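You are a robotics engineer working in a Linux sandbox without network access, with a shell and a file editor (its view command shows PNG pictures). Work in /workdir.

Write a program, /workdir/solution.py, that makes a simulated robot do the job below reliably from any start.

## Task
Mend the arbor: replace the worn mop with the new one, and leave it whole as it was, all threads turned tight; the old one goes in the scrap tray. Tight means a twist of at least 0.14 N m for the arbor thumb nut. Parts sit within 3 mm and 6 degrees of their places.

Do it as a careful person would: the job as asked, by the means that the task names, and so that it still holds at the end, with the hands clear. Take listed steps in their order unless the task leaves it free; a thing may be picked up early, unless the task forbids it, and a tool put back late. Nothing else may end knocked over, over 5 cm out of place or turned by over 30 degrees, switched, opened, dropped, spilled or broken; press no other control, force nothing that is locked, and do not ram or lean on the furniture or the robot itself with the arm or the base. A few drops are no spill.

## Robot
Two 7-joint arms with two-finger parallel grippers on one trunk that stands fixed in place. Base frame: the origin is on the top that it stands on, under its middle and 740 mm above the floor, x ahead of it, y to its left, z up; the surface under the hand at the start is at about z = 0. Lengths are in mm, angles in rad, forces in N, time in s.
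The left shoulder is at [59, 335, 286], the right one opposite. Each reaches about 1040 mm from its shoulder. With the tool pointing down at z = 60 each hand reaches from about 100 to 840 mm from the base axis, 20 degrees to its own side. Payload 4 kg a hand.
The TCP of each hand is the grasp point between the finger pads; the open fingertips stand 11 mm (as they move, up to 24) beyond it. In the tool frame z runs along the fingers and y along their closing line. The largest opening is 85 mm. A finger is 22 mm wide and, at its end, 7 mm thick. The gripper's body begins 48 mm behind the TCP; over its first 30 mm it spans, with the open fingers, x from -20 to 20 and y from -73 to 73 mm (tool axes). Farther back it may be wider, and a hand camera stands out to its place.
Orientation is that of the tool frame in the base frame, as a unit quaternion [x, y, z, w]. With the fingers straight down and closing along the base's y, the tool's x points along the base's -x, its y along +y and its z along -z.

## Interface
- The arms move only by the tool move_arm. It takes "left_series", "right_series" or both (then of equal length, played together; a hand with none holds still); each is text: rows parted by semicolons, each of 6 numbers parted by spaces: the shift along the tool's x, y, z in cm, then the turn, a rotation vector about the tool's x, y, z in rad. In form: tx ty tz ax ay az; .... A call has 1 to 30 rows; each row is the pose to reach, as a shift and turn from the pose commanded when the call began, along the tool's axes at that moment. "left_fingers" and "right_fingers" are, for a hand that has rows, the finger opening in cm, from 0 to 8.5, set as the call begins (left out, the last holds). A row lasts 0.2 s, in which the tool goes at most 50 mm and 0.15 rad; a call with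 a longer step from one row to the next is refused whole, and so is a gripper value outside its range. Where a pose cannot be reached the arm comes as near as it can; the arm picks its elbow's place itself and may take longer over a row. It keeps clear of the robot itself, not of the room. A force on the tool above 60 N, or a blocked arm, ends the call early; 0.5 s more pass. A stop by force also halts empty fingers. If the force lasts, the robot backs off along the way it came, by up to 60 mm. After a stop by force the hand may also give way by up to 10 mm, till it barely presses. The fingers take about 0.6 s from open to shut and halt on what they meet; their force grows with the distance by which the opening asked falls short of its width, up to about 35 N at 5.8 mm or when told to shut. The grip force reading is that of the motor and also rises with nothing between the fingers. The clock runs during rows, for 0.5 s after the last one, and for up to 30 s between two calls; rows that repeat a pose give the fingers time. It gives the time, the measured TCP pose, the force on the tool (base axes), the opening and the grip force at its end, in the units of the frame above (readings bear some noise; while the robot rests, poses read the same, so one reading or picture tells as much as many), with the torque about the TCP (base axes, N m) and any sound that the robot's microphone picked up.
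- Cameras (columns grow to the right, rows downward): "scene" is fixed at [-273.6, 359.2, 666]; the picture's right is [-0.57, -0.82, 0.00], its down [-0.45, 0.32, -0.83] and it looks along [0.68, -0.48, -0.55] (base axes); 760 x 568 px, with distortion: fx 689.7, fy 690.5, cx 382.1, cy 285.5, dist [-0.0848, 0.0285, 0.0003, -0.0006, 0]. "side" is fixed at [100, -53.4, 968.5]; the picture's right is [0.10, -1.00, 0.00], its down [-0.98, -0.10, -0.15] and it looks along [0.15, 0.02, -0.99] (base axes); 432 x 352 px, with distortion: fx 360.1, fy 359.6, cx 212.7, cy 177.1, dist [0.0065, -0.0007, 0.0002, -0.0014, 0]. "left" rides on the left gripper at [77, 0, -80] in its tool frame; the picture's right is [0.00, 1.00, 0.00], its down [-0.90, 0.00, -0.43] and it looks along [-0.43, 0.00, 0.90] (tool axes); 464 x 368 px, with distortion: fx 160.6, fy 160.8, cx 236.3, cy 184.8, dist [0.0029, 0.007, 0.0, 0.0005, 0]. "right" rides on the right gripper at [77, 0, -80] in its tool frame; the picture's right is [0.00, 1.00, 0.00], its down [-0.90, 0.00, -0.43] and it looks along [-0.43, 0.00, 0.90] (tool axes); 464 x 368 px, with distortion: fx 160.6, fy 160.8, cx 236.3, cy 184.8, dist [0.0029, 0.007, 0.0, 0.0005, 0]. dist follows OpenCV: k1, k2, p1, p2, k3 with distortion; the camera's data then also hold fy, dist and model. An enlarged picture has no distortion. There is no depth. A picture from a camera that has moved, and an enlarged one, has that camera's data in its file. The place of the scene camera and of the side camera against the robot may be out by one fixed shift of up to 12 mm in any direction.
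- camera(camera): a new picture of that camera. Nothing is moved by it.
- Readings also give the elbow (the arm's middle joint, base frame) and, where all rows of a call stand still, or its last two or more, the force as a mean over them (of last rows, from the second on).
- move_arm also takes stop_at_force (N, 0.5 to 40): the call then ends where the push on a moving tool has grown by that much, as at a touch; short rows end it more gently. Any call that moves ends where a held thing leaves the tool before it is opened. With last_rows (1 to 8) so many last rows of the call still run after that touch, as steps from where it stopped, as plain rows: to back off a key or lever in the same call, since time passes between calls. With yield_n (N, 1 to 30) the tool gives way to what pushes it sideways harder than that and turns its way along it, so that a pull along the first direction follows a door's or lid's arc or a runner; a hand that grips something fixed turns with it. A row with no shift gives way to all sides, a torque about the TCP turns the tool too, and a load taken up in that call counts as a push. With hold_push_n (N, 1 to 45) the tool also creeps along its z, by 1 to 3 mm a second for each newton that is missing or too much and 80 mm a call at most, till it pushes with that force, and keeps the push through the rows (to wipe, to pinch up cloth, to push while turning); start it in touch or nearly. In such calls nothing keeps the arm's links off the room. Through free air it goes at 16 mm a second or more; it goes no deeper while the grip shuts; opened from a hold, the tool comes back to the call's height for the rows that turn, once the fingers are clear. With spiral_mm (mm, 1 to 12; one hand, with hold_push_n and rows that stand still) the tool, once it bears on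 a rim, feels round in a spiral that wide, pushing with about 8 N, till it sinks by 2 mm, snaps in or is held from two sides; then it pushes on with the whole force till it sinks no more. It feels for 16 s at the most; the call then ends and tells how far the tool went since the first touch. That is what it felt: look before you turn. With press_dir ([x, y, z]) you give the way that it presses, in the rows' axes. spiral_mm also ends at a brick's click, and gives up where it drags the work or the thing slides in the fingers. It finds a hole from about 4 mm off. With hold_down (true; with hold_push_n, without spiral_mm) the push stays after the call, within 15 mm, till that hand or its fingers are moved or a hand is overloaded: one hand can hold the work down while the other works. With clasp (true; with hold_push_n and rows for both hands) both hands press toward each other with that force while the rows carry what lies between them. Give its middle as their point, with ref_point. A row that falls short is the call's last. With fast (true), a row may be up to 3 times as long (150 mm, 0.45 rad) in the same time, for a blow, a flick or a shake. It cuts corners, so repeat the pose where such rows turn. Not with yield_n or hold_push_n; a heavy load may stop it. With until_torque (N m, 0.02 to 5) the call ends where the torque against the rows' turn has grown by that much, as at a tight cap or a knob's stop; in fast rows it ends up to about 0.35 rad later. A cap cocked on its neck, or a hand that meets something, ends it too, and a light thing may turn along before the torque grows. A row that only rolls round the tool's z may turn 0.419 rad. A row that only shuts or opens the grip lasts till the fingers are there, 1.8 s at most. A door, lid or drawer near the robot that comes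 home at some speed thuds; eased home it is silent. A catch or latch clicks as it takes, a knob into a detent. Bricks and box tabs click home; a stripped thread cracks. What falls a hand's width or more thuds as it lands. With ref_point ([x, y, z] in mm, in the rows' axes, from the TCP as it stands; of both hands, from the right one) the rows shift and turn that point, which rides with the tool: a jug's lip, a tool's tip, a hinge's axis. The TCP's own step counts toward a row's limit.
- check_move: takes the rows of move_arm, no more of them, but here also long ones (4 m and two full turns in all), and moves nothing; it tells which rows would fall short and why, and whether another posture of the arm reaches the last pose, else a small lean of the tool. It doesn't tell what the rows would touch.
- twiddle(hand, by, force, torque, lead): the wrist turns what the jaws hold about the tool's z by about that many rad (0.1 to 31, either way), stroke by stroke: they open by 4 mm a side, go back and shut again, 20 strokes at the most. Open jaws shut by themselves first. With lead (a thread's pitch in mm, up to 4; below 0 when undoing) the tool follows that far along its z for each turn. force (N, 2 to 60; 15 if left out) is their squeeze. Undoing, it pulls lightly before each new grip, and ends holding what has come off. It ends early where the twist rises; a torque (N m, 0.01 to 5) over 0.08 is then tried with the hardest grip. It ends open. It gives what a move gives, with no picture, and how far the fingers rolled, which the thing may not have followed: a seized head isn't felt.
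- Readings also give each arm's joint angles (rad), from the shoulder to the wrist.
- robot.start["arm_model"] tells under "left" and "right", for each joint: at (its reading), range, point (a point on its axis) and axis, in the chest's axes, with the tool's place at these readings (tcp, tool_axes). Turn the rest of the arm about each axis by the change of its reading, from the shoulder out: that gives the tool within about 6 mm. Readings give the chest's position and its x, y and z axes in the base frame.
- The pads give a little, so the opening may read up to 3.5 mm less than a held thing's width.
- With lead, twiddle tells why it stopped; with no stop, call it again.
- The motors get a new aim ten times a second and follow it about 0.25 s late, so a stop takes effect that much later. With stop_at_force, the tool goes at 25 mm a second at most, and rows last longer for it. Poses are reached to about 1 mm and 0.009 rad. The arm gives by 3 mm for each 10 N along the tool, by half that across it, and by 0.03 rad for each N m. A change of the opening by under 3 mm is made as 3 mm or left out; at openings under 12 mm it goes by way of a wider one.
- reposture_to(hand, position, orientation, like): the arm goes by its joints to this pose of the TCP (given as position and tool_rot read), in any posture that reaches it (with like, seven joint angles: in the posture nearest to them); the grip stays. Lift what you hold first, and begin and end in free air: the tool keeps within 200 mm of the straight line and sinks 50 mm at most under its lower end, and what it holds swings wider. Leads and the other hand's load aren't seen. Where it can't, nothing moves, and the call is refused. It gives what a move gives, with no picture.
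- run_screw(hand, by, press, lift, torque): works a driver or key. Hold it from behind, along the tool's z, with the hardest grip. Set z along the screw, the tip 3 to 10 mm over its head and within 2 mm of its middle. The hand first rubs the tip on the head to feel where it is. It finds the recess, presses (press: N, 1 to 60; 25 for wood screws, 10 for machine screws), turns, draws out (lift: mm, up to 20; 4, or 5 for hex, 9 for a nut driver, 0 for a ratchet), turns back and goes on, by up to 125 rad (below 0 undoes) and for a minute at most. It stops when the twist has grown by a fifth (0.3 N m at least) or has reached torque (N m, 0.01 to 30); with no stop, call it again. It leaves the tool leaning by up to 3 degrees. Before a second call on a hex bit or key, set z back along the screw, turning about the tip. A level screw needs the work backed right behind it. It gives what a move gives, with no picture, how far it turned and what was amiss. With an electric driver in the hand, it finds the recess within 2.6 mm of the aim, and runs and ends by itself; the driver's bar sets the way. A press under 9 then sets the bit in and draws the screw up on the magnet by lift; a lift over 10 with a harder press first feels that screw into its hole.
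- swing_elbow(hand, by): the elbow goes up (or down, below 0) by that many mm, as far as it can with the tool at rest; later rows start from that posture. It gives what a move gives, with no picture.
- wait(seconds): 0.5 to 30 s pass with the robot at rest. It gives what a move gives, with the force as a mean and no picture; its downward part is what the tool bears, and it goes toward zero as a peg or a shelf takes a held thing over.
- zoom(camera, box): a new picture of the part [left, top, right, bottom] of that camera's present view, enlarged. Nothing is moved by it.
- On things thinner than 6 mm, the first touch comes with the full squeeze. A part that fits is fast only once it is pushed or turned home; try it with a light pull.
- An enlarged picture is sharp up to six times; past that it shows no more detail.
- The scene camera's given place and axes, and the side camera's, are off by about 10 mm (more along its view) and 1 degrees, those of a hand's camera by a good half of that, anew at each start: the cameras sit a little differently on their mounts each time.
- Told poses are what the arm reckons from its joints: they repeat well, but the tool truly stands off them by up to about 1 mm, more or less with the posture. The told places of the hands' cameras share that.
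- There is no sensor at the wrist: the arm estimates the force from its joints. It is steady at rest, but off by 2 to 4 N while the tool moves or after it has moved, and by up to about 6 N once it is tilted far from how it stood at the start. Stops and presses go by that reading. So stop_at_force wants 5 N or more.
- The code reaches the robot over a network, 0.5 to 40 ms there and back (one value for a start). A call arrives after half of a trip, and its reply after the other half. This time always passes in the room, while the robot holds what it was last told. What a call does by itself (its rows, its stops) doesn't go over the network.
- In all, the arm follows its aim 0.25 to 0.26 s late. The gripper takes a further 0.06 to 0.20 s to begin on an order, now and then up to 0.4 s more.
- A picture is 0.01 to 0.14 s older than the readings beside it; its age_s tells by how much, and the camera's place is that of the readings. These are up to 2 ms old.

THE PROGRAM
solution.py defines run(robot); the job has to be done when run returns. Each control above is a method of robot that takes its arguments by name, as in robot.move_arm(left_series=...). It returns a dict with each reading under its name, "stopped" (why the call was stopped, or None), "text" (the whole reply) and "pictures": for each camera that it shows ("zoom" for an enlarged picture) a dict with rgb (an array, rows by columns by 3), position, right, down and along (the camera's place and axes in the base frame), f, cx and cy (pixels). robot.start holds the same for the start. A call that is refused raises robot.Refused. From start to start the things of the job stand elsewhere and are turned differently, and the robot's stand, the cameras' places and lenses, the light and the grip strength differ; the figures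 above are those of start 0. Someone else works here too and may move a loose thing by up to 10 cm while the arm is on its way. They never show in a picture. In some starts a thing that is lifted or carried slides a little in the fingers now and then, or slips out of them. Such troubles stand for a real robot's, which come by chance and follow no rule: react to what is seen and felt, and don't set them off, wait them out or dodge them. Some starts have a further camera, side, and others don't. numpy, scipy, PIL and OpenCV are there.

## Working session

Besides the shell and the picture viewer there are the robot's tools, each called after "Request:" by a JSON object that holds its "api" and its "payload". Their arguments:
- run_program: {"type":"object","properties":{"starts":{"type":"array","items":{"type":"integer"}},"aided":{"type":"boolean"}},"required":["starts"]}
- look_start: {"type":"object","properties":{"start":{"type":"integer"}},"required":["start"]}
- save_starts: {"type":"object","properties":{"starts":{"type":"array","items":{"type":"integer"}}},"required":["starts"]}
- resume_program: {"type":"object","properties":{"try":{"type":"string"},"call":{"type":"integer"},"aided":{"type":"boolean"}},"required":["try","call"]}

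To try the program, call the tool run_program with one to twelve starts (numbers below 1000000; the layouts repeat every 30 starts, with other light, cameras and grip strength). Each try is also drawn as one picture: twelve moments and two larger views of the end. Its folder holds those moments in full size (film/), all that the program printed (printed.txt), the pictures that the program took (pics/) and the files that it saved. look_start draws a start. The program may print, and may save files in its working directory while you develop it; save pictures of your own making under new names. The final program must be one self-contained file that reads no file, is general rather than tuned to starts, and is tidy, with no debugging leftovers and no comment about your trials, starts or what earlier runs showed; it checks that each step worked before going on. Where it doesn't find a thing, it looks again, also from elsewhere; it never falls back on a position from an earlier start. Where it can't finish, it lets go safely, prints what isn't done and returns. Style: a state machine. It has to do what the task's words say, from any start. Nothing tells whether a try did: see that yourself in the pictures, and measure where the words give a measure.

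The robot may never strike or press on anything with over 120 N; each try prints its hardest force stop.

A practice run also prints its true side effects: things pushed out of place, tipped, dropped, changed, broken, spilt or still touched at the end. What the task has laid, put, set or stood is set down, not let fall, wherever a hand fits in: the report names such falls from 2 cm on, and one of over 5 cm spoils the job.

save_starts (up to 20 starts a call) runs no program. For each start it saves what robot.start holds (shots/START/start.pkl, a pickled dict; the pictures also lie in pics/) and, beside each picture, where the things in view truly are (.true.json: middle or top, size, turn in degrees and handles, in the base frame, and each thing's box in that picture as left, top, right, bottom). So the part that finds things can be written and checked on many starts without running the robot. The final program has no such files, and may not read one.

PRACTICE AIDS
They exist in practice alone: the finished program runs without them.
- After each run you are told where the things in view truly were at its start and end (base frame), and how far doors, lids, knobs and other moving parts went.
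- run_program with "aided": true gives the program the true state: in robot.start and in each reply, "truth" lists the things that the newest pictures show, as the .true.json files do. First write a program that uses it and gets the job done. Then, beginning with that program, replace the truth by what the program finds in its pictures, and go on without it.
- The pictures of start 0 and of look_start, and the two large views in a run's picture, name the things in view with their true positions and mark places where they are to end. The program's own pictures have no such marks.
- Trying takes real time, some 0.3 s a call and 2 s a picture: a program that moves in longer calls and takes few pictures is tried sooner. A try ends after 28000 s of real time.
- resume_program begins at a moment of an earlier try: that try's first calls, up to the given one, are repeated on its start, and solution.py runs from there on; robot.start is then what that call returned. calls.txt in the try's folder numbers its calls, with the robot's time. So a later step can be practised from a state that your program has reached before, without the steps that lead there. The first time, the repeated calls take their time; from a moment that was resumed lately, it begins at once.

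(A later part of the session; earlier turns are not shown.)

Request:
{"api": "run_program", "payload": {"starts": [301,303,304,305,309,311,312,318,322,324], "aided": true}}

```text
start 301: the program ran to its end; ended at 569 s after 320 calls; force stops 0; side effects: pa worn was dropped, not set down; picture: runs/034_start301/film.png
truly, at the start (base frame, mm): polishing arbor middle [329.0, 33.0, 70.0], turned -110.0 degrees; felt wheel middle [329.0, 33.0, 72.0], turned -110.0 degrees; new mop middle [348.0, 184.0, 7.0], turned 29.0 degrees; arbor flange middle [329.0, 33.0, 108.0], turned -110.0 degrees; arbor collar middle [329.0, 33.0, 120.0], turned -110.0 degrees; arbor thumb nut middle [329.0, 33.0, 136.0], turned -110.0 degrees; worn mop middle [329.0, 33.0, 97.0], turned -110.0 degrees; scrap top [264.0, -138.0, 4.0], turned -103.0 degrees; arbor leaflet middle [546.0, -17.0, 133.0], turned -96.0 degrees; mop peg board middle [235.0, 274.0, 10.0], turned -86.0 degrees; scrap tray middle [264.0, -138.0, 14.0], turned -103.0 degrees
truly, at the end (base frame, mm): polishing arbor middle [329.0, 33.0, 70.0], turned -110.0 degrees; felt wheel middle [329.0, 33.0, 72.0], turned -110.0 degrees; brass spacer middle [329.0, 33.0, 84.0], turned -110.0 degrees; new mop middle [348.0, 184.0, 7.0], turned 29.0 degrees; arbor flange middle [408.0, 132.0, 4.0], turned -128.0 degrees; arbor collar middle [222.0, -35.0, 9.0], turned -101.0 degrees; arbor thumb nut middle [222.0, 77.0, 7.0], turned -24.0 degrees; worn mop middle [320.0, -45.0, 21.0], turned -122.0 degrees; scrap top [264.0, -138.0, 4.0], turned -103.0 degrees; duster middle [268.0, 549.0, 23.0], its own corners [[304.0, 573.0, 1.0], [247.0, 632.0, 1.0], [290.0, 638.0, 28.0], [219.0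, 469.0, 1.0]], 18% lying open; arbor leaflet middle [546.0, -17.0, 133.0], turned -96.0 degrees; scrap tray middle [264.0, -138.0, 14.0], turned -103.0 degrees; mop peg board middle [235.0, 274.0, 10.0], turned -86.0 degrees
collar: it slipped out
flange: it slipped out
worn mop: it slipped out
worn mop: not where it was
worn mop: not where it was
worn mop: not where it was
worn mop: not where it was
worn mop: not where it was
worn mop: not where it was
worn mop: not where it was
Not done: the new mop is not on the arbor; the flange is not on the arbor; the collar is not on the arbor; the thumb nut is not on the arbor; the worn mop is not in the scrap tray; the thumb nut has not been turned tight.

start 303: the program ran to its end; ended at 637 s after 377 calls; force stops 0; side effects: pa nut is still touched; picture: runs/034_start303/film.png
truly, at the start (base frame, mm): polishing arbor middle [178.0, 76.0, 70.0], turned -104.0 degrees; felt wheel middle [178.0, 76.0, 72.0], turned -104.0 degrees; new mop middle [248.0, 250.0, 17.0], turned 50.0 degrees; arbor flange middle [178.0, 76.0, 108.0], turned -104.0 degrees; arbor collar middle [178.0, 76.0, 120.0], turned -104.0 degrees; arbor thumb nut middle [178.0, 76.0, 136.0], turned -104.0 degrees; worn mop middle [178.0, 76.0, 97.0], turned -104.0 degrees; scrap top [261.0, -92.0, 4.0], turned -82.0 degrees; arbor leaflet middle [533.0, 50.0, 133.0], turned -88.0 degrees; duster middle [268.0, 599.0, 23.0], its own corners [[304.0, 623.0, 1.0], [247.0, 682.0, 1.0], [290.0, 688.0, 28.0], [219.0, 519.0, 1.0]], 18% lying open; mop peg board middle [240.0, 310.0, 10.0], turned -90.0 degrees; scrap tray middle [261.0, -92.0, 14.0], turned -82.0 degrees; copper wire spool middle [625.0, 675.0, 24.0], turned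 90.0 degrees
truly, at the end (base frame, mm): polishing arbor middle [178.0, 76.0, 70.0], turned -104.0 degrees; felt wheel middle [178.0, 76.0, 72.0], turned -104.0 degrees; new mop middle [178.0, 76.0, 97.0], turned -144.0 degrees; arbor flange middle [178.0, 76.0, 108.0], turned -104.0 degrees; arbor collar middle [178.0, 76.0, 120.0], turned -179.0 degrees; arbor thumb nut middle [178.0, 76.0, 143.0], turned 34.0 degrees; worn mop middle [261.0, -93.0, 11.0], turned -153.0 degrees; scrap top [261.0, -92.0, 4.0], turned -82.0 degrees; scrap tray middle [261.0, -92.0, 14.0], turned -82.0 degrees; duster middle [268.0, 599.0, 23.0], its own corners [[304.0, 623.0, 1.0], [247.0, 682.0, 1.0], [290.0, 688.0, 28.0], [219.0, 519.0, 1.0]], 18% lying open; mop peg board middle [240.0, 310.0, 10.0], turned -90.0 degrees; arbor leaflet middle [533.0, 50.0, 133.0], turned -88.0 degrees
collar: it slipped out
new mop: it slipped out
new mop: it leaned when it was gripped
thumb nut: it slipped out
thumb nut: laid down to stand it upright

start 304: the program ran to its end; ended at 485 s after 294 calls; force stops 0; side effects: pa nut is still touched; picture: runs/034_start304/film.png
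truly, at the start (base frame, mm): polishing arbor middle [220.0, 61.0, 70.0], turned -91.0 degrees; felt wheel middle [220.0, 61.0, 72.0], turned -91.0 degrees; new mop middle [298.0, 247.0, 17.0], turned 78.0 degrees; arbor flange middle [220.0, 61.0, 108.0], turned -91.0 degrees; arbor collar middle [220.0, 61.0, 120.0], turned -91.0 degrees; arbor thumb nut middle [220.0, 61.0, 136.0], turned -91.0 degrees; worn mop middle [220.0, 61.0, 97.0], turned -91.0 degrees; scrap top [267.0, -143.0, 4.0], turned -99.0 degrees; arbor leaflet middle [533.0, 63.0, 133.0], turned -101.0 degrees; scrap tray middle [267.0, -143.0, 14.0], turned -99.0 degrees; mop peg board middle [240.0, 310.0, 10.0], turned -90.0 degrees
truly, at the end (base frame, mm): polishing arbor middle [220.0, 61.0, 70.0], turned -91.0 degrees; felt wheel middle [219.0, 61.0, 72.0], turned -90.0 degrees; new mop middle [220.0, 61.0, 97.0], turned 120.0 degrees; arbor flange middle [220.0, 61.0, 108.0], turned 61.0 degrees; arbor collar middle [220.0, 61.0, 120.0], turned -91.0 degrees; arbor thumb nut middle [220.0, 61.0, 143.0], turned 46.0 degrees; worn mop middle [267.0, -143.0, 11.0], turned -133.0 degrees; scrap top [267.0, -143.0, 4.0], turned -99.0 degrees; scrap tray middle [267.0, -143.0, 14.0], turned -99.0 degrees; duster middle [268.0, 600.0, 23.0], its own corners [[304.0, 623.0, 1.0], [247.0, 682.0, 1.0], [290.0, 688.0, 28.0], [219.0, 519.0, 1.0]], 18% lying open; mop peg board middle [240.0, 310.0, 10.0], turned -90.0 degrees; arbor leaflet middle [533.0, 63.0, 133.0], turned -101.0 degrees
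thumb nut: it slipped out
flange: it slipped out

start 305: the program ran to its end; ended at 635 s after 404 calls; force stops 0; side effects: pa nut is still touched; picture: runs/034_start305/film.png
truly, at the start (base frame, mm): polishing arbor middle [264.0, 17.0, 70.0], turned -78.0 degrees; felt wheel middle [264.0, 17.0, 72.0], turned -78.0 degrees; new mop middle [423.0, 179.0, 7.0], turned 38.0 degrees; arbor flange middle [264.0, 17.0, 108.0], turned -78.0 degrees; arbor collar middle [264.0, 17.0, 120.0], turned -78.0 degrees; arbor thumb nut middle [264.0, 17.0, 136.0], turned -78.0 degrees; worn mop middle [264.0, 17.0, 97.0], turned -78.0 degrees; scrap top [310.0, -150.0, 4.0], turned -90.0 degrees; scrap tray middle [310.0, -150.0, 14.0], turned -90.0 degrees; arbor leaflet middle [612.0, 56.0, 133.0], turned -91.0 degrees; mop peg board middle [242.0, 297.0, 10.0], turned -100.0 degrees
truly, at the end (base frame, mm): polishing arbor middle [264.0, 17.0, 70.0], turned -78.0 degrees; felt wheel middle [264.0, 16.0, 72.0], turned -77.0 degrees; new mop middle [264.0, 17.0, 97.0], turned 73.0 degrees; arbor flange middle [265.0, 17.0, 108.0], turned 165.0 degrees; arbor collar middle [265.0, 17.0, 120.0], turned -128.0 degrees; arbor thumb nut middle [264.0, 17.0, 143.0], turned 41.0 degrees; worn mop middle [312.0, -150.0, 11.0], turned -110.0 degrees; scrap top [310.0, -150.0, 4.0], turned -90.0 degrees; scrap tray middle [310.0, -150.0, 14.0], turned -90.0 degrees; duster middle [318.0, 549.0, 23.0], its own corners [[354.0, 573.0, 1.0], [297.0, 632.0, 1.0], [340.0, 638.0, 28.0], [269.0, 469.0, 1.0]], 18% lying open; mop peg board middle [242.0, 297.0, 10.0], turned -100.0 degrees; arbor leaflet middle [612.0, 56.0, 133.0], turned -91.0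 degrees
thumb nut: it slipped out
flange: it slipped out
worn mop: it slipped out
flange: the fingers did not get round it
flange: the fingers did not get round it
flange: the fingers did not get round it
flange: the fingers did not get round it
collar: not where it was
collar: it slipped out

start 309: the program ran to its end; ended at 686 s after 400 calls; force stops 0; side effects: pa nut is still touched; picture: runs/034_start309/film.png
truly, at the start (base frame, mm): polishing arbor middle [228.0, -32.0, 70.0], turned -105.0 degrees; felt wheel middle [228.0, -32.0, 72.0], turned -105.0 degrees; new mop middle [340.0, 169.0, 13.0], turned -73.0 degrees; arbor flange middle [228.0, -32.0, 108.0], turned -105.0 degrees; arbor collar middle [228.0, -32.0, 120.0], turned -105.0 degrees; arbor thumb nut middle [228.0, -32.0, 136.0], turned -105.0 degrees; worn mop middle [228.0, -32.0, 97.0], turned -105.0 degrees; scrap top [264.0, -214.0, 4.0], turned -96.0 degrees; arbor leaflet middle [538.0, -28.0, 133.0], turned -80.0 degrees; mop peg board middle [240.0, 210.0, 10.0], turned -90.0 degrees; scrap tray middle [264.0, -214.0, 14.0], turned -96.0 degrees; stamping block middle [600.0, -520.0, 15.0], turned -82.0 degrees
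truly, at the end (base frame, mm): polishing arbor middle [228.0, -32.0, 70.0], turned -105.0 degrees; felt wheel middle [228.0, -32.0, 72.0], turned -105.0 degrees; new mop middle [228.0, -32.0, 97.0], turned -42.0 degrees; arbor flange middle [228.0, -33.0, 108.0], turned -104.0 degrees; arbor collar middle [228.0, -32.0, 120.0], turned 99.0 degrees; arbor thumb nut middle [228.0, -32.0, 143.0], turned 50.0 degrees; worn mop middle [266.0, -214.0, 11.0], turned -140.0 degrees; scrap top [264.0, -214.0, 4.0], turned -96.0 degrees; scrap tray middle [264.0, -214.0, 14.0], turned -96.0 degrees; mop peg board middle [240.0, 210.0, 10.0], turned -90.0 degrees; duster middle [268.0, 500.0, 23.0], its own corners [[304.0, 523.0, 1.0], [247.0, 582.0, 1.0], [290.0, 588.0, 28.0], [219.0, 419.0, 1.0]], 18% lying open; arbor leaflet middle [538.0, -28.0, 133.0], turned -80.0 degrees
collar: it slipped out
new mop: it leaned when it was gripped
new mop: it slipped out
collar: laid down to stand it upright
thumb nut: it slipped out
thumb nut: laid down to stand it upright
thumb nut: laid down to stand it upright

start 311: the program ran to its end; ended at 1833 s after 974 calls; force stops 0; side effects: none; picture: runs/034_start311/film.png
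truly, at the start (base frame, mm): polishing arbor middle [316.0, -27.0, 70.0], turned -79.0 degrees; felt wheel middle [316.0, -27.0, 72.0], turned -79.0 degrees; new mop middle [301.0, 250.0, 17.0], turned -124.0 degrees; arbor flange middle [316.0, -27.0, 108.0], turned -79.0 degrees; arbor collar middle [316.0, -27.0, 120.0], turned -79.0 degrees; arbor thumb nut middle [316.0, -27.0, 136.0], turned -79.0 degrees; worn mop middle [316.0, -27.0, 97.0], turned -79.0 degrees; scrap top [262.0, -248.0, 4.0], turned -95.0 degrees; arbor leaflet middle [517.0, -126.0, 133.0], turned -96.0 degrees; mop peg board middle [229.0, 238.0, 10.0], turned -81.0 degrees; scrap tray middle [262.0, -248.0, 14.0], turned -95.0 degrees
truly, at the end (base frame, mm): polishing arbor middle [316.0, -27.0, 70.0], turned -79.0 degrees; felt wheel middle [316.0, -28.0, 72.0], turned -78.0 degrees; new mop middle [301.0, 250.0, 17.0], turned -124.0 degrees; arbor flange middle [327.0, 11.0, 32.0], turned 28.0 degrees; arbor collar middle [204.0, 0.0, 8.0], turned -153.0 degrees; arbor thumb nut middle [216.0, -84.0, 7.0], turned 12.0 degrees; worn mop middle [316.0, -27.0, 97.0], turned -78.0 degrees; scrap top [262.0, -248.0, 4.0], turned -95.0 degrees; duster middle [268.0, 500.0, 23.0], its own corners [[304.0, 523.0, 1.0], [247.0, 582.0, 1.0], [290.0, 588.0, 28.0], [219.0, 419.0, 1.0]], 18% lying open; arbor leaflet middle [517.0, -126.0, 133.0], turned -96.0 degrees; mop peg board middle [229.0, 238.0, 10.0], turned -81.0 degrees; scrap tray middle [262.0, -248.0, 14.0], turned -95.0 degrees
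flange: it slipped out
flange: not in sight
flange: not in sight
flange: not in sight
flange: not in sight
flange: not in sight
flange: not in sight
flange: not in sight
Not done: the new mop is not on the arbor; the flange is not on the arbor; the collar is not on the arbor; the thumb nut is not on the arbor; the worn mop is not in the scrap tray; the thumb nut has not been turned tight.

start 312: the program ran to its end; ended at 552 s after 343 calls; force stops 0; side effects: pa nut is still touched; picture: runs/034_start312/film.png
truly, at the start (base frame, mm): polishing arbor middle [196.0, -45.0, 70.0], turned -102.0 degrees; arbor flange middle [196.0, -45.0, 62.0], turned -102.0 degrees; felt wheel middle [196.0, -45.0, 72.0], turned -102.0 degrees; brass spacer middle [196.0, -45.0, 84.0], turned -102.0 degrees; new mop middle [253.0, 209.0, 17.0], turned -80.0 degrees; arbor flange middle [196.0, -45.0, 108.0], turned -102.0 degrees; arbor collar middle [196.0, -45.0, 120.0], turned -102.0 degrees; arbor thumb nut middle [196.0, -45.0, 136.0], turned -102.0 degrees; worn mop middle [196.0, -45.0, 97.0], turned -102.0 degrees; scrap top [263.0, -210.0, 4.0], turned -73.0 degrees; arbor leaflet middle [524.0, -152.0, 133.0], turned -104.0 degrees; scrap tray middle [263.0, -210.0, 14.0], turned -73.0 degrees
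truly, at the end (base frame, mm): polishing arbor middle [196.0, -45.0, 70.0], turned -102.0 degrees; felt wheel middle [196.0, -45.0, 72.0], turned -102.0 degrees; new mop middle [196.0, -45.0, 97.0], turned -41.0 degrees; arbor flange middle [196.0, -45.0, 108.0], turned -79.0 degrees; arbor collar middle [197.0, -45.0, 120.0], turned -54.0 degrees; arbor thumb nut middle [196.0, -45.0, 143.0], turned 143.0 degrees; worn mop middle [264.0, -210.0, 11.0], turned -141.0 degrees; scrap top [263.0, -210.0, 4.0], turned -73.0 degrees; scrap tray middle [263.0, -210.0, 14.0], turned -73.0 degrees; duster middle [268.0, 499.0, 23.0], its own corners [[304.0, 523.0, 1.0], [247.0, 582.0, 1.0], [290.0, 588.0, 28.0], [219.0, 419.0, 1.0]], 18% lying open; mop peg board middle [241.0, 225.0, 10.0], turned -81.0 degrees; arbor leaflet middle [524.0, -152.0, 133.0], turned -104.0 degrees
thumb nut: it slipped out
collar: it slipped out
flange: it slipped out
thumb nut: laid down to stand it upright

start 318: the program ran to its end; ended at 574 s after 382 calls; force stops 0; side effects: pa nut is still touched; pa worn was dropped, not set down; picture: runs/034_start318/film.png
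truly, at the start (base frame, mm): polishing arbor middle [374.0, 40.0, 70.0], turned -96.0 degrees; felt wheel middle [374.0, 40.0, 72.0], turned -96.0 degrees; new mop middle [306.0, 219.0, 17.0], turned 35.0 degrees; arbor flange middle [374.0, 40.0, 108.0], turned -96.0 degrees; arbor collar middle [374.0, 40.0, 120.0], turned -96.0 degrees; arbor thumb nut middle [374.0, 40.0, 136.0], turned -96.0 degrees; worn mop middle [374.0, 40.0, 97.0], turned -96.0 degrees; scrap top [315.0, -171.0, 4.0], turned -108.0 degrees; arbor leaflet middle [589.0, 46.0, 133.0], turned -82.0 degrees; mop peg board middle [290.0, 260.0, 10.0], turned -90.0 degrees; scrap tray middle [315.0, -171.0, 14.0], turned -108.0 degrees
truly, at the end (base frame, mm): polishing arbor middle [374.0, 40.0, 70.0], turned -96.0 degrees; felt wheel middle [374.0, 41.0, 72.0], turned -96.0 degrees; new mop middle [374.0, 41.0, 97.0], turned 60.0 degrees; arbor flange middle [373.0, 41.0, 108.0], turned 77.0 degrees; arbor collar middle [374.0, 40.0, 120.0], turned -51.0 degrees; arbor thumb nut middle [374.0, 40.0, 143.0], turned 26.0 degrees; worn mop middle [315.0, -171.0, 11.0], turned -122.0 degrees; scrap top [315.0, -171.0, 4.0], turned -108.0 degrees; arbor leaflet middle [589.0, 46.0, 133.0], turned -82.0 degrees; scrap tray middle [315.0, -171.0, 14.0], turned -108.0 degrees; mop peg board middle [290.0, 260.0, 10.0], turned -90.0 degrees; duster middle [318.0, 550.0, 23.0], its own corners [[354.0, 573.0, 1.0], [297.0, 632.0, 1.0], [340.0, 638.0, 28.0], [269.0, 469.0, 1.0]], 18% lying open
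thumb nut: it slipped out
flange: it slipped out
worn mop: it slipped out
flange: the fingers did not get round it
flange: the fingers did not get round it
flange: the fingers did not get round it
flange: the fingers did not get round it
collar: it slipped out

start 322: the program ran to its end; ended at 940 s after 543 calls; force stops 0; side effects: none; picture: runs/034_start322/film.png
truly, at the start (base frame, mm): polishing arbor middle [246.0, 17.0, 70.0], turned -107.0 degrees; felt wheel middle [246.0, 17.0, 72.0], turned -107.0 degrees; new mop middle [393.0, 242.0, 7.0], turned -179.0 degrees; arbor flange middle [246.0, 17.0, 108.0], turned -107.0 degrees; arbor collar middle [246.0, 17.0, 120.0], turned -107.0 degrees; arbor thumb nut middle [246.0, 17.0, 136.0], turned -107.0 degrees; worn mop middle [246.0, 17.0, 97.0], turned -107.0 degrees; scrap top [318.0, -151.0, 4.0], turned -109.0 degrees; arbor leaflet middle [615.0, -1.0, 133.0], turned -88.0 degrees; scrap tray middle [318.0, -151.0, 14.0], turned -109.0 degrees; mop peg board middle [268.0, 264.0, 10.0], turned -70.0 degrees; duster middle [318.0, 550.0, 23.0], its own corners [[354.0, 573.0, 1.0], [297.0, 632.0, 1.0], [340.0, 638.0, 28.0], [269.0, 469.0, 1.0]], 18% lying open
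truly, at the end (base frame, mm): 
thumb nut: it slipped out
collar: it slipped out
flange: it slipped out
worn mop: it slipped out
new mop: it slipped out
new mop: it leaned when it was gripped
flange: it slipped out
flange: it slipped out
thumb nut: the fingers did not get round it
thumb nut: not where it was
thumb nut: the fingers did not get round it
thumb nut: the fingers did not get round it
thumb nut: not where it was
thumb nut: the fingers did not get round it
thumb nut: the fingers did not get round it
thumb nut: the fingers did not get round it
thumb nut: the fingers did not get round it
Not done: the thumb nut is not on the arbor; the thumb nut has not been turned tight.

start 324: the program ran to its end; ended at 1345 s after 758 calls; force stops 0; side effects: none; picture: runs/034_start324/film.png
truly, at the start (base frame, mm): polishing arbor middle [171.0, 115.0, 70.0], turned -63.0 degrees; felt wheel middle [171.0, 115.0, 72.0], turned -63.0 degrees; new mop middle [247.0, 331.0, 17.0], turned 117.0 degrees; arbor flange middle [171.0, 115.0, 108.0], turned -63.0 degrees; arbor collar middle [171.0, 115.0, 120.0], turned -63.0 degrees; arbor thumb nut middle [171.0, 115.0, 136.0], turned -63.0 degrees; worn mop middle [171.0, 115.0, 97.0], turned -63.0 degrees; scrap top [262.0, -76.0, 4.0], turned -89.0 degrees; arbor leaflet middle [570.0, 69.0, 133.0], turned -89.0 degrees; scrap tray middle [262.0, -76.0, 14.0], turned -89.0 degrees; mop peg board middle [240.0, 360.0, 10.0], turned -90.0 degrees; duster middle [268.0, 650.0, 23.0], its own corners [[304.0, 673.0, 1.0], [247.0, 732.0, 1.0], [290.0, 738.0, 28.0], [219.0, 569.0, 1.0]], 18% lying open
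truly, at the end (base frame, mm): polishing arbor middle [171.0, 115.0, 70.0], turned -63.0 degrees; felt wheel middle [170.0, 115.0, 72.0], turned -61.0 degrees; new mop middle [171.0, 114.0, 97.0], turned 116.0 degrees; arbor flange middle [209.0, 128.0, 32.0], turned -69.0 degrees; arbor collar middle [236.0, 49.0, 8.0], turned 142.0 degrees; arbor thumb nut middle [263.0, 152.0, 7.0], turned -132.0 degrees; worn mop middle [262.0, -75.0, 11.0], turned -113.0 degrees; scrap top [262.0, -76.0, 4.0], turned -89.0 degrees; duster middle [268.0, 650.0, 23.0], its own corners [[304.0, 673.0, 1.0], [247.0, 732.0, 1.0], [290.0, 738.0, 28.0], [219.0, 569.0, 1.0]], 18% lying open; scrap tray middle [262.0, -76.0, 14.0], turned -89.0 degrees; arbor leaflet middle [575.0, 68.0, 133.0], turned -90.0 degrees; mop peg board middle [240.0, 360.0, 10.0], turned -90.0 degrees
thumb nut: it slipped out
collar: it slipped out
flange: it slipped out
flange: not in sight
worn mop: it slipped out
new mop: it slipped out
flange: not where it was
flange: not in sight
flange: not in sight
flange: not in sight
flange: not in sight
flange: not in sight
flange: not in sight
Not done: the flange is not on the arbor; the collar is not on the arbor; the thumb nut is not on the arbor; the thumb nut has not been turned tight.
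```

```bash
cd /workdir; f(){ n=$(grep -n -m1 "$2" runs/034_start$1/trace.txt | cut -d: -f1); tail -n +$n runs/034_start$1/trace.txt | grep -E "STATE|PRINT|MOVED|NOTE (sight|blot)|STOP|picture" | awk '/picture/{p=$3; next}{print "p" p, $0}' | head -$3 | sed -E 's/ +/ /g; s/Mz.*STOP/STOP/' | cut -c1-170; }; echo 301; f 301 "DROP worn" 22; echo 311; f 311 "DROP flange" 26; echo 324; f 324 "flange: not where" 22
```

```text
301
p PRINT DROP worn mop at [320.5 -43. 200.1]
p MOVED worn mop [320.0, -43.0, 185.0] -> [320.0, -45.0, 21.0] tilt 35
p STATE LOST worn mop after 180
p33 NOTE sight worn mop [329.2 33.37 97. ] None
p33 PRINT worn mop: it slipped out
p33 STATE SEARCH worn mop after 183
p35 NOTE blot [317.89 -48.19 18. ] 52.77
p36 NOTE sight worn mop [317.89 -48.19 11. ] ([319.96 -49.78 21.23] [-0.19 -0.45 0.87] 0.71)
p36 NOTE blot [179. 384.13 18. ] 33.74
p37 NOTE sight worn mop [179. 384.13 11. ] None
p38 NOTE sight worn mop [320.06 -45.64 19.74] ([318.14 -48.93 28.16] [-0.22 -0.47 0.85] 0.80)
p38 STATE LOCATE worn mop after 194
p39 NOTE sight worn mop [320.03 -44.78 20.59] None
p40 NOTE sight worn mop [320.03 -44.78 20.59] None
p40 PRINT worn mop: not where it was
p40 STATE SEARCH worn mop after 202
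p42 NOTE blot [319.81 -48.19 18. ] 52.29
p43 NOTE sight worn mop [319.81 -48.19 11. ] ([320.21 -50.13 21.11] [-0.19 -0.44 0.88] 0.70)
p43 NOTE blot [333.5 174.8 18. ] 107.21
p44 NOTE sight worn mop [333.5 174.8 11. ] None
p45 NOTE sight worn mop [320.29 -46.07 19.52] ([318.1 -48.93 28.11] [-0.22 -0.48 0.85] 0.80)
p45 STATE LOCATE worn mop after 214
311
p PRINT DROP flange at [332.1 7.2 199.8]
p MOVED arbor flange [332.0, 7.0, 177.0] -> [328.0, 11.0, 32.0] tilt 180
p STATE LOST flange after 136
p18 NOTE sight flange [316.32 -26.64 108. ] None
p18 PRINT flange: it slipped out
p18 STATE SEARCH flange after 139
p20 NOTE blot [333.44 12.07 12. ] 13.74
p21 NOTE sight flange [333.44 12.07 8. ] ([328.37 11.27 32.87] [-0. -0. 1.] 0.84)
p21 NOTE blot [291.66 240.83 12. ] 155.07
p22 NOTE sight flange [291.66 240.83 8. ] None
p22 NOTE blot [ 88.77 306.47 12. ] -54.49
p22 NOTE blot [ 88.77 -304.21 12. ] -52.86
p22 #147 t258.6 move {'stop_at_force': 12, 'right_fingers': 4.8} [329.3, 11.6, 124.8] yaw 21.9 lean 0.1 F [1.1, 1.6, 1.6] STOP stopped in row 18 (right hand): the force o
p24 NOTE blot [327.91 1. 12. ] 34.44
p25 NOTE sight flange [327.91 1. 8. ] ([327.88 12.5 38.96] [-0. 0. 1.] 0.89)
p25 NOTE blot [ 313.98 -126.31 12. ] -29.58
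p25 NOTE blot [ 413.44 -281.46 12. ] 144.89
p26 NOTE sight flange [ 413.44 -281.46 8. ] None
p26 NOTE blot [288.12 239.7 12. ] 152.23
p27 NOTE sight flange [288.12 239.7 8. ] None
p27 #157 t270.2 move {'stop_at_force': 12, 'right_fingers': 4.8} [328.9, 13.3, 124.0] yaw 27.1 lean 0.6 F [0.4, 0.3, 2.5] STOP stopped in row 18 (right hand): the force o
p29 NOTE blot [288.11 245.98 12. ] 149.87
p30 NOTE sight flange [288.11 245.98 8. ] None
p30 NOTE blot [311.98 21.2 12. ] -26.87
p30 NOTE blot [317.95 263.88 12. ] 172.57
p31 NOTE sight flange [317.95 263.88 8. ] None
324
p PRINT flange: not where it was
p STATE SEARCH flange after 368
p87 NOTE blot [214.08 137.42 12. ] 19.77
p88 NOTE sight flange [214.08 137.42 8. ] ([212.28 129.91 37.64] [ 0. -0. 1.] 0.93)
p88 NOTE blot [140.48 163.28 12. ] -27.33
p88 NOTE blot [ 92.74 -302.17 12. ] -48.63
p88 NOTE blot [158.38 117.53 12. ] -20.73
p88 #375 t642.4 move {'stop_at_force': 12, 'right_fingers': 4.8} [213.6, 129.8, 123.9] yaw -23.2 lean 0.5 F [2.3, -2.0, 2.0] STOP stopped in row 18 (right hand): the forc
p88 #377 t647.7 move {'stop_at_force': 12, 'right_fingers': 4.8} [215.0, 133.8, 124.3] yaw -29.3 lean 0.3 F [1.5, -1.4, 3.0] STOP stopped in row 18 (right hand): the forc
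p88 #379 t653.6 move {'stop_at_force': 12, 'right_fingers': 4.8} [216.4, 130.7, 123.8] yaw -25.2 lean 0.1 F [1.2, -1.8, 2.1] STOP stopped in row 18 (right hand): the forc
p90 NOTE blot [208.55 128.34 12. ] 35.33
p91 NOTE sight flange [208.55 128.34 8. ] ([212.32 130.51 34.99] [0. 0. 1.] 0.95)
p91 NOTE blot [487.03 -88.47 12. ] 356.82
p92 NOTE sight flange [487.03 -88.47 8. ] None
p92 #388 t665.2 move {'stop_at_force': 12, 'right_fingers': 4.8} [214.6, 130.2, 123.8] yaw -23.1 lean 0.3 F [2.2, -2.5, 3.4] STOP stopped in row 19 (right hand): the forc
p93 NOTE sight flange [208.55 128.34 8. ] None
p94 NOTE sight flange [208.55 128.34 8. ] None
p94 #401 t695.0 move {'stop_at_force': 12, 'right_fingers': 4.8} [216.7, 133.1, 123.5] yaw -23.5 lean 0.3 F [1.0, -0.6, 1.5] STOP stopped in row 18 (right hand): the forc
p96 NOTE blot [204.57 146.55 12. ] 27.38
p97 NOTE sight flange [204.57 146.55 8. ] ([212.29 131.22 35.84] [ 0. -0. 1.] 0.84)
p97 #409 t706.9 move {'stop_at_force': 12, 'right_fingers': 4.8} [213.3, 131.4, 123.9] yaw -23.0 lean 0.2 F [1.2, -0.9, 3.0] STOP stopped in row 19 (right hand): the forc
p97 #412 t713.0 move {'stop_at_force': 12, 'right_fingers': 4.8} [204.7, 147.2, 124.6] yaw -21.7 lean 0.2 F [-0.6, -1.0, 2.7] STOP stopped in row 18 (right hand): the for
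```

```bash
cd /workdir && ls && wc -l src/*.py && cat build.py && cat src/00_head.py src/05_parts.py
```

```text
build.py
chk.py
dbg.py
ds.py
e1.py
e2.py
e3.py
e4.py
ed.py
explib.py
gather.py
hook_drop.py
hook_flip.py
mont.py
mounts.pkl
off.py
pics
rs.py
runs
shots
showlog.py
sl.py
solution.py
src
start0
summ.py
t1.py
t10.py
t11.py
t12.py
t13.py
t14.py
t15.py
t16.py
t17.py
t18.py
t19.py
t2.py
t20.py
t21.py
t22.py
t23.py
t24.py
t25.py
t26.py
t27.py
t28.py
t29.py
t3.py
t4.py
t5.py
t6.py
t7.py
t8.py
t9.py
tr.py
   16 src/00_head.py
   40 src/05_parts.py
  300 src/10_vision.py
  189 src/20_arm.py
  101 src/30_survey.py
   81 src/35_room.py
  628 src/40_job.py
 1355 total
"""python build.py [final | RUNDIR CALL [hookfile]]"""
import sys,glob,re,pickle,base64
src=''.join(open(f).read() for f in sorted(glob.glob('src/*.py')))
a=sys.argv[1:]
if a[:1]==['final']:
    src=''.join(l for l in src.splitlines(True) if not re.match(r'\s*note\(',l) and not l.rstrip().endswith('# note'))
else:
    src+=open('dbg.py').read()
    if len(a)>=2:
        S=pickle.load(open(f'runs/{a[0]}/snaps.pkl','rb')); n=int(a[1])
        src+=f'\n_RESUME = ({n}, {base64.b64encode(S[n])!r})\n'
    if len(a) in(1,3): src+=open(a[-1]).read()
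open('solution.py','w').write(src); compile(src,'solution.py','exec'); print(len(src.splitlines()),'lines')
"""Replace the worn mop of a polishing arbor.

The right arm unscrews the thumb nut, sets nut, collar and flange aside, lays the worn mop in
the scrap tray, builds the stack up again on the new mop and turns the nut tight. Everything
is found with that arm's hand camera, which is first calibrated on the nut.
"""
import math
from collections import Counter, namedtuple
from enum import Enum, auto

import cv2
import numpy as np
from scipy.optimize import least_squares
from scipy.spatial.transform import Rotation


# ---------------------------------------------------------------- the parts (mm)

# seat: height of its underside on the arbor; grip: the TCP's height over its underside;
# opening: of the fingers around it; warm: whether it is brown or yellow round its hole;
# edges: what the camera sees of its top (see `outline`); wall: and more of it from aslant
Part = namedtuple("Part", "name radius height seat grip opening warm edges wall")


def wall(radius, top, bottom):
    return ("sides", radius, (top, bottom)), ("near", radius, bottom)


MOP_EDGES = (("ring", 4.4, 0), ("ring", 9.95, 0), ("ring", 14.7, 0), ("ring", 19.7, 0), ("far", 27.05, 0))
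NUT = Part("thumb nut", 15, 14, 129, 26, 44, True,
           (("ring", 14.9, 0.1), ("near", 14.15, 0), ("ring", 4.35, 0), ("near", 14.9, 8.8)),
           wall(14.9, 0.5, 8.8)[:1])
NUT_UNDERSIDE = (("ring", 4.35, 0.4), ("near", 7.7, 0.6), ("ring", 14.9, 4.3), *wall(14.9, 4.7, 13))
COLLAR = Part("collar", 10, 16, 112, 28, 38, False,
              (("ring", 10, 0.6), ("near", 9.4, 0), ("ring", 4.9, 0), ("far", 4.4, 0.6), ("near", 10, 15.3)),
              wall(10, 0.6, 15.3)[:1])
FLANGE = Part("flange", 16, 8, 104, 26, 48, False,
              (("ring", 15.9, 0.6), ("near", 15.3, 0), ("ring", 4.9, 0), ("far", 4.45, 0.6)), wall(15.9, 0.6, 7.4))
WORN_MOP = Part("worn mop", 28, 14, 90, 22, 72, True, MOP_EDGES, ())
NEW_MOP = Part("new mop", 28, 14, 90, 23, 72, True, MOP_EDGES, ())
FELT_WHEEL = Part("felt wheel", 25, 12, 66, 0, 0, True, (("ring", 25, 0.4), ("near", 10, 0), ("ring", 10, -11.5)), ())

OLD_STACK = (FELT_WHEEL, WORN_MOP, FLANGE, COLLAR, NUT)
NEW_STACK = (FELT_WHEEL, NEW_MOP, FLANGE, COLLAR, NUT)

SPINDLE_TIP = 140.0
SPINDLE_EDGES = (("ring", 2.95, 0), ("sides", 4, (1.5, 10)))
PITCH = 1.25
THREAD_LENGTH = 7.5                                 # from the nut's first catch to its seat
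BASE_HEIGHT = 30.0
PEG_TOP, PEG_EDGES = 19.0, (("ring", 2.7, 0), ("sides", 3, (1, 7)))
TRAY_RIM, TRAY_FLOOR = 28.0, 4.0
LEVELS = (0.0, 10.0, BASE_HEIGHT)                   # the table, the peg board and the arbor's base
TIGHT = 0.14                                        # N m
```

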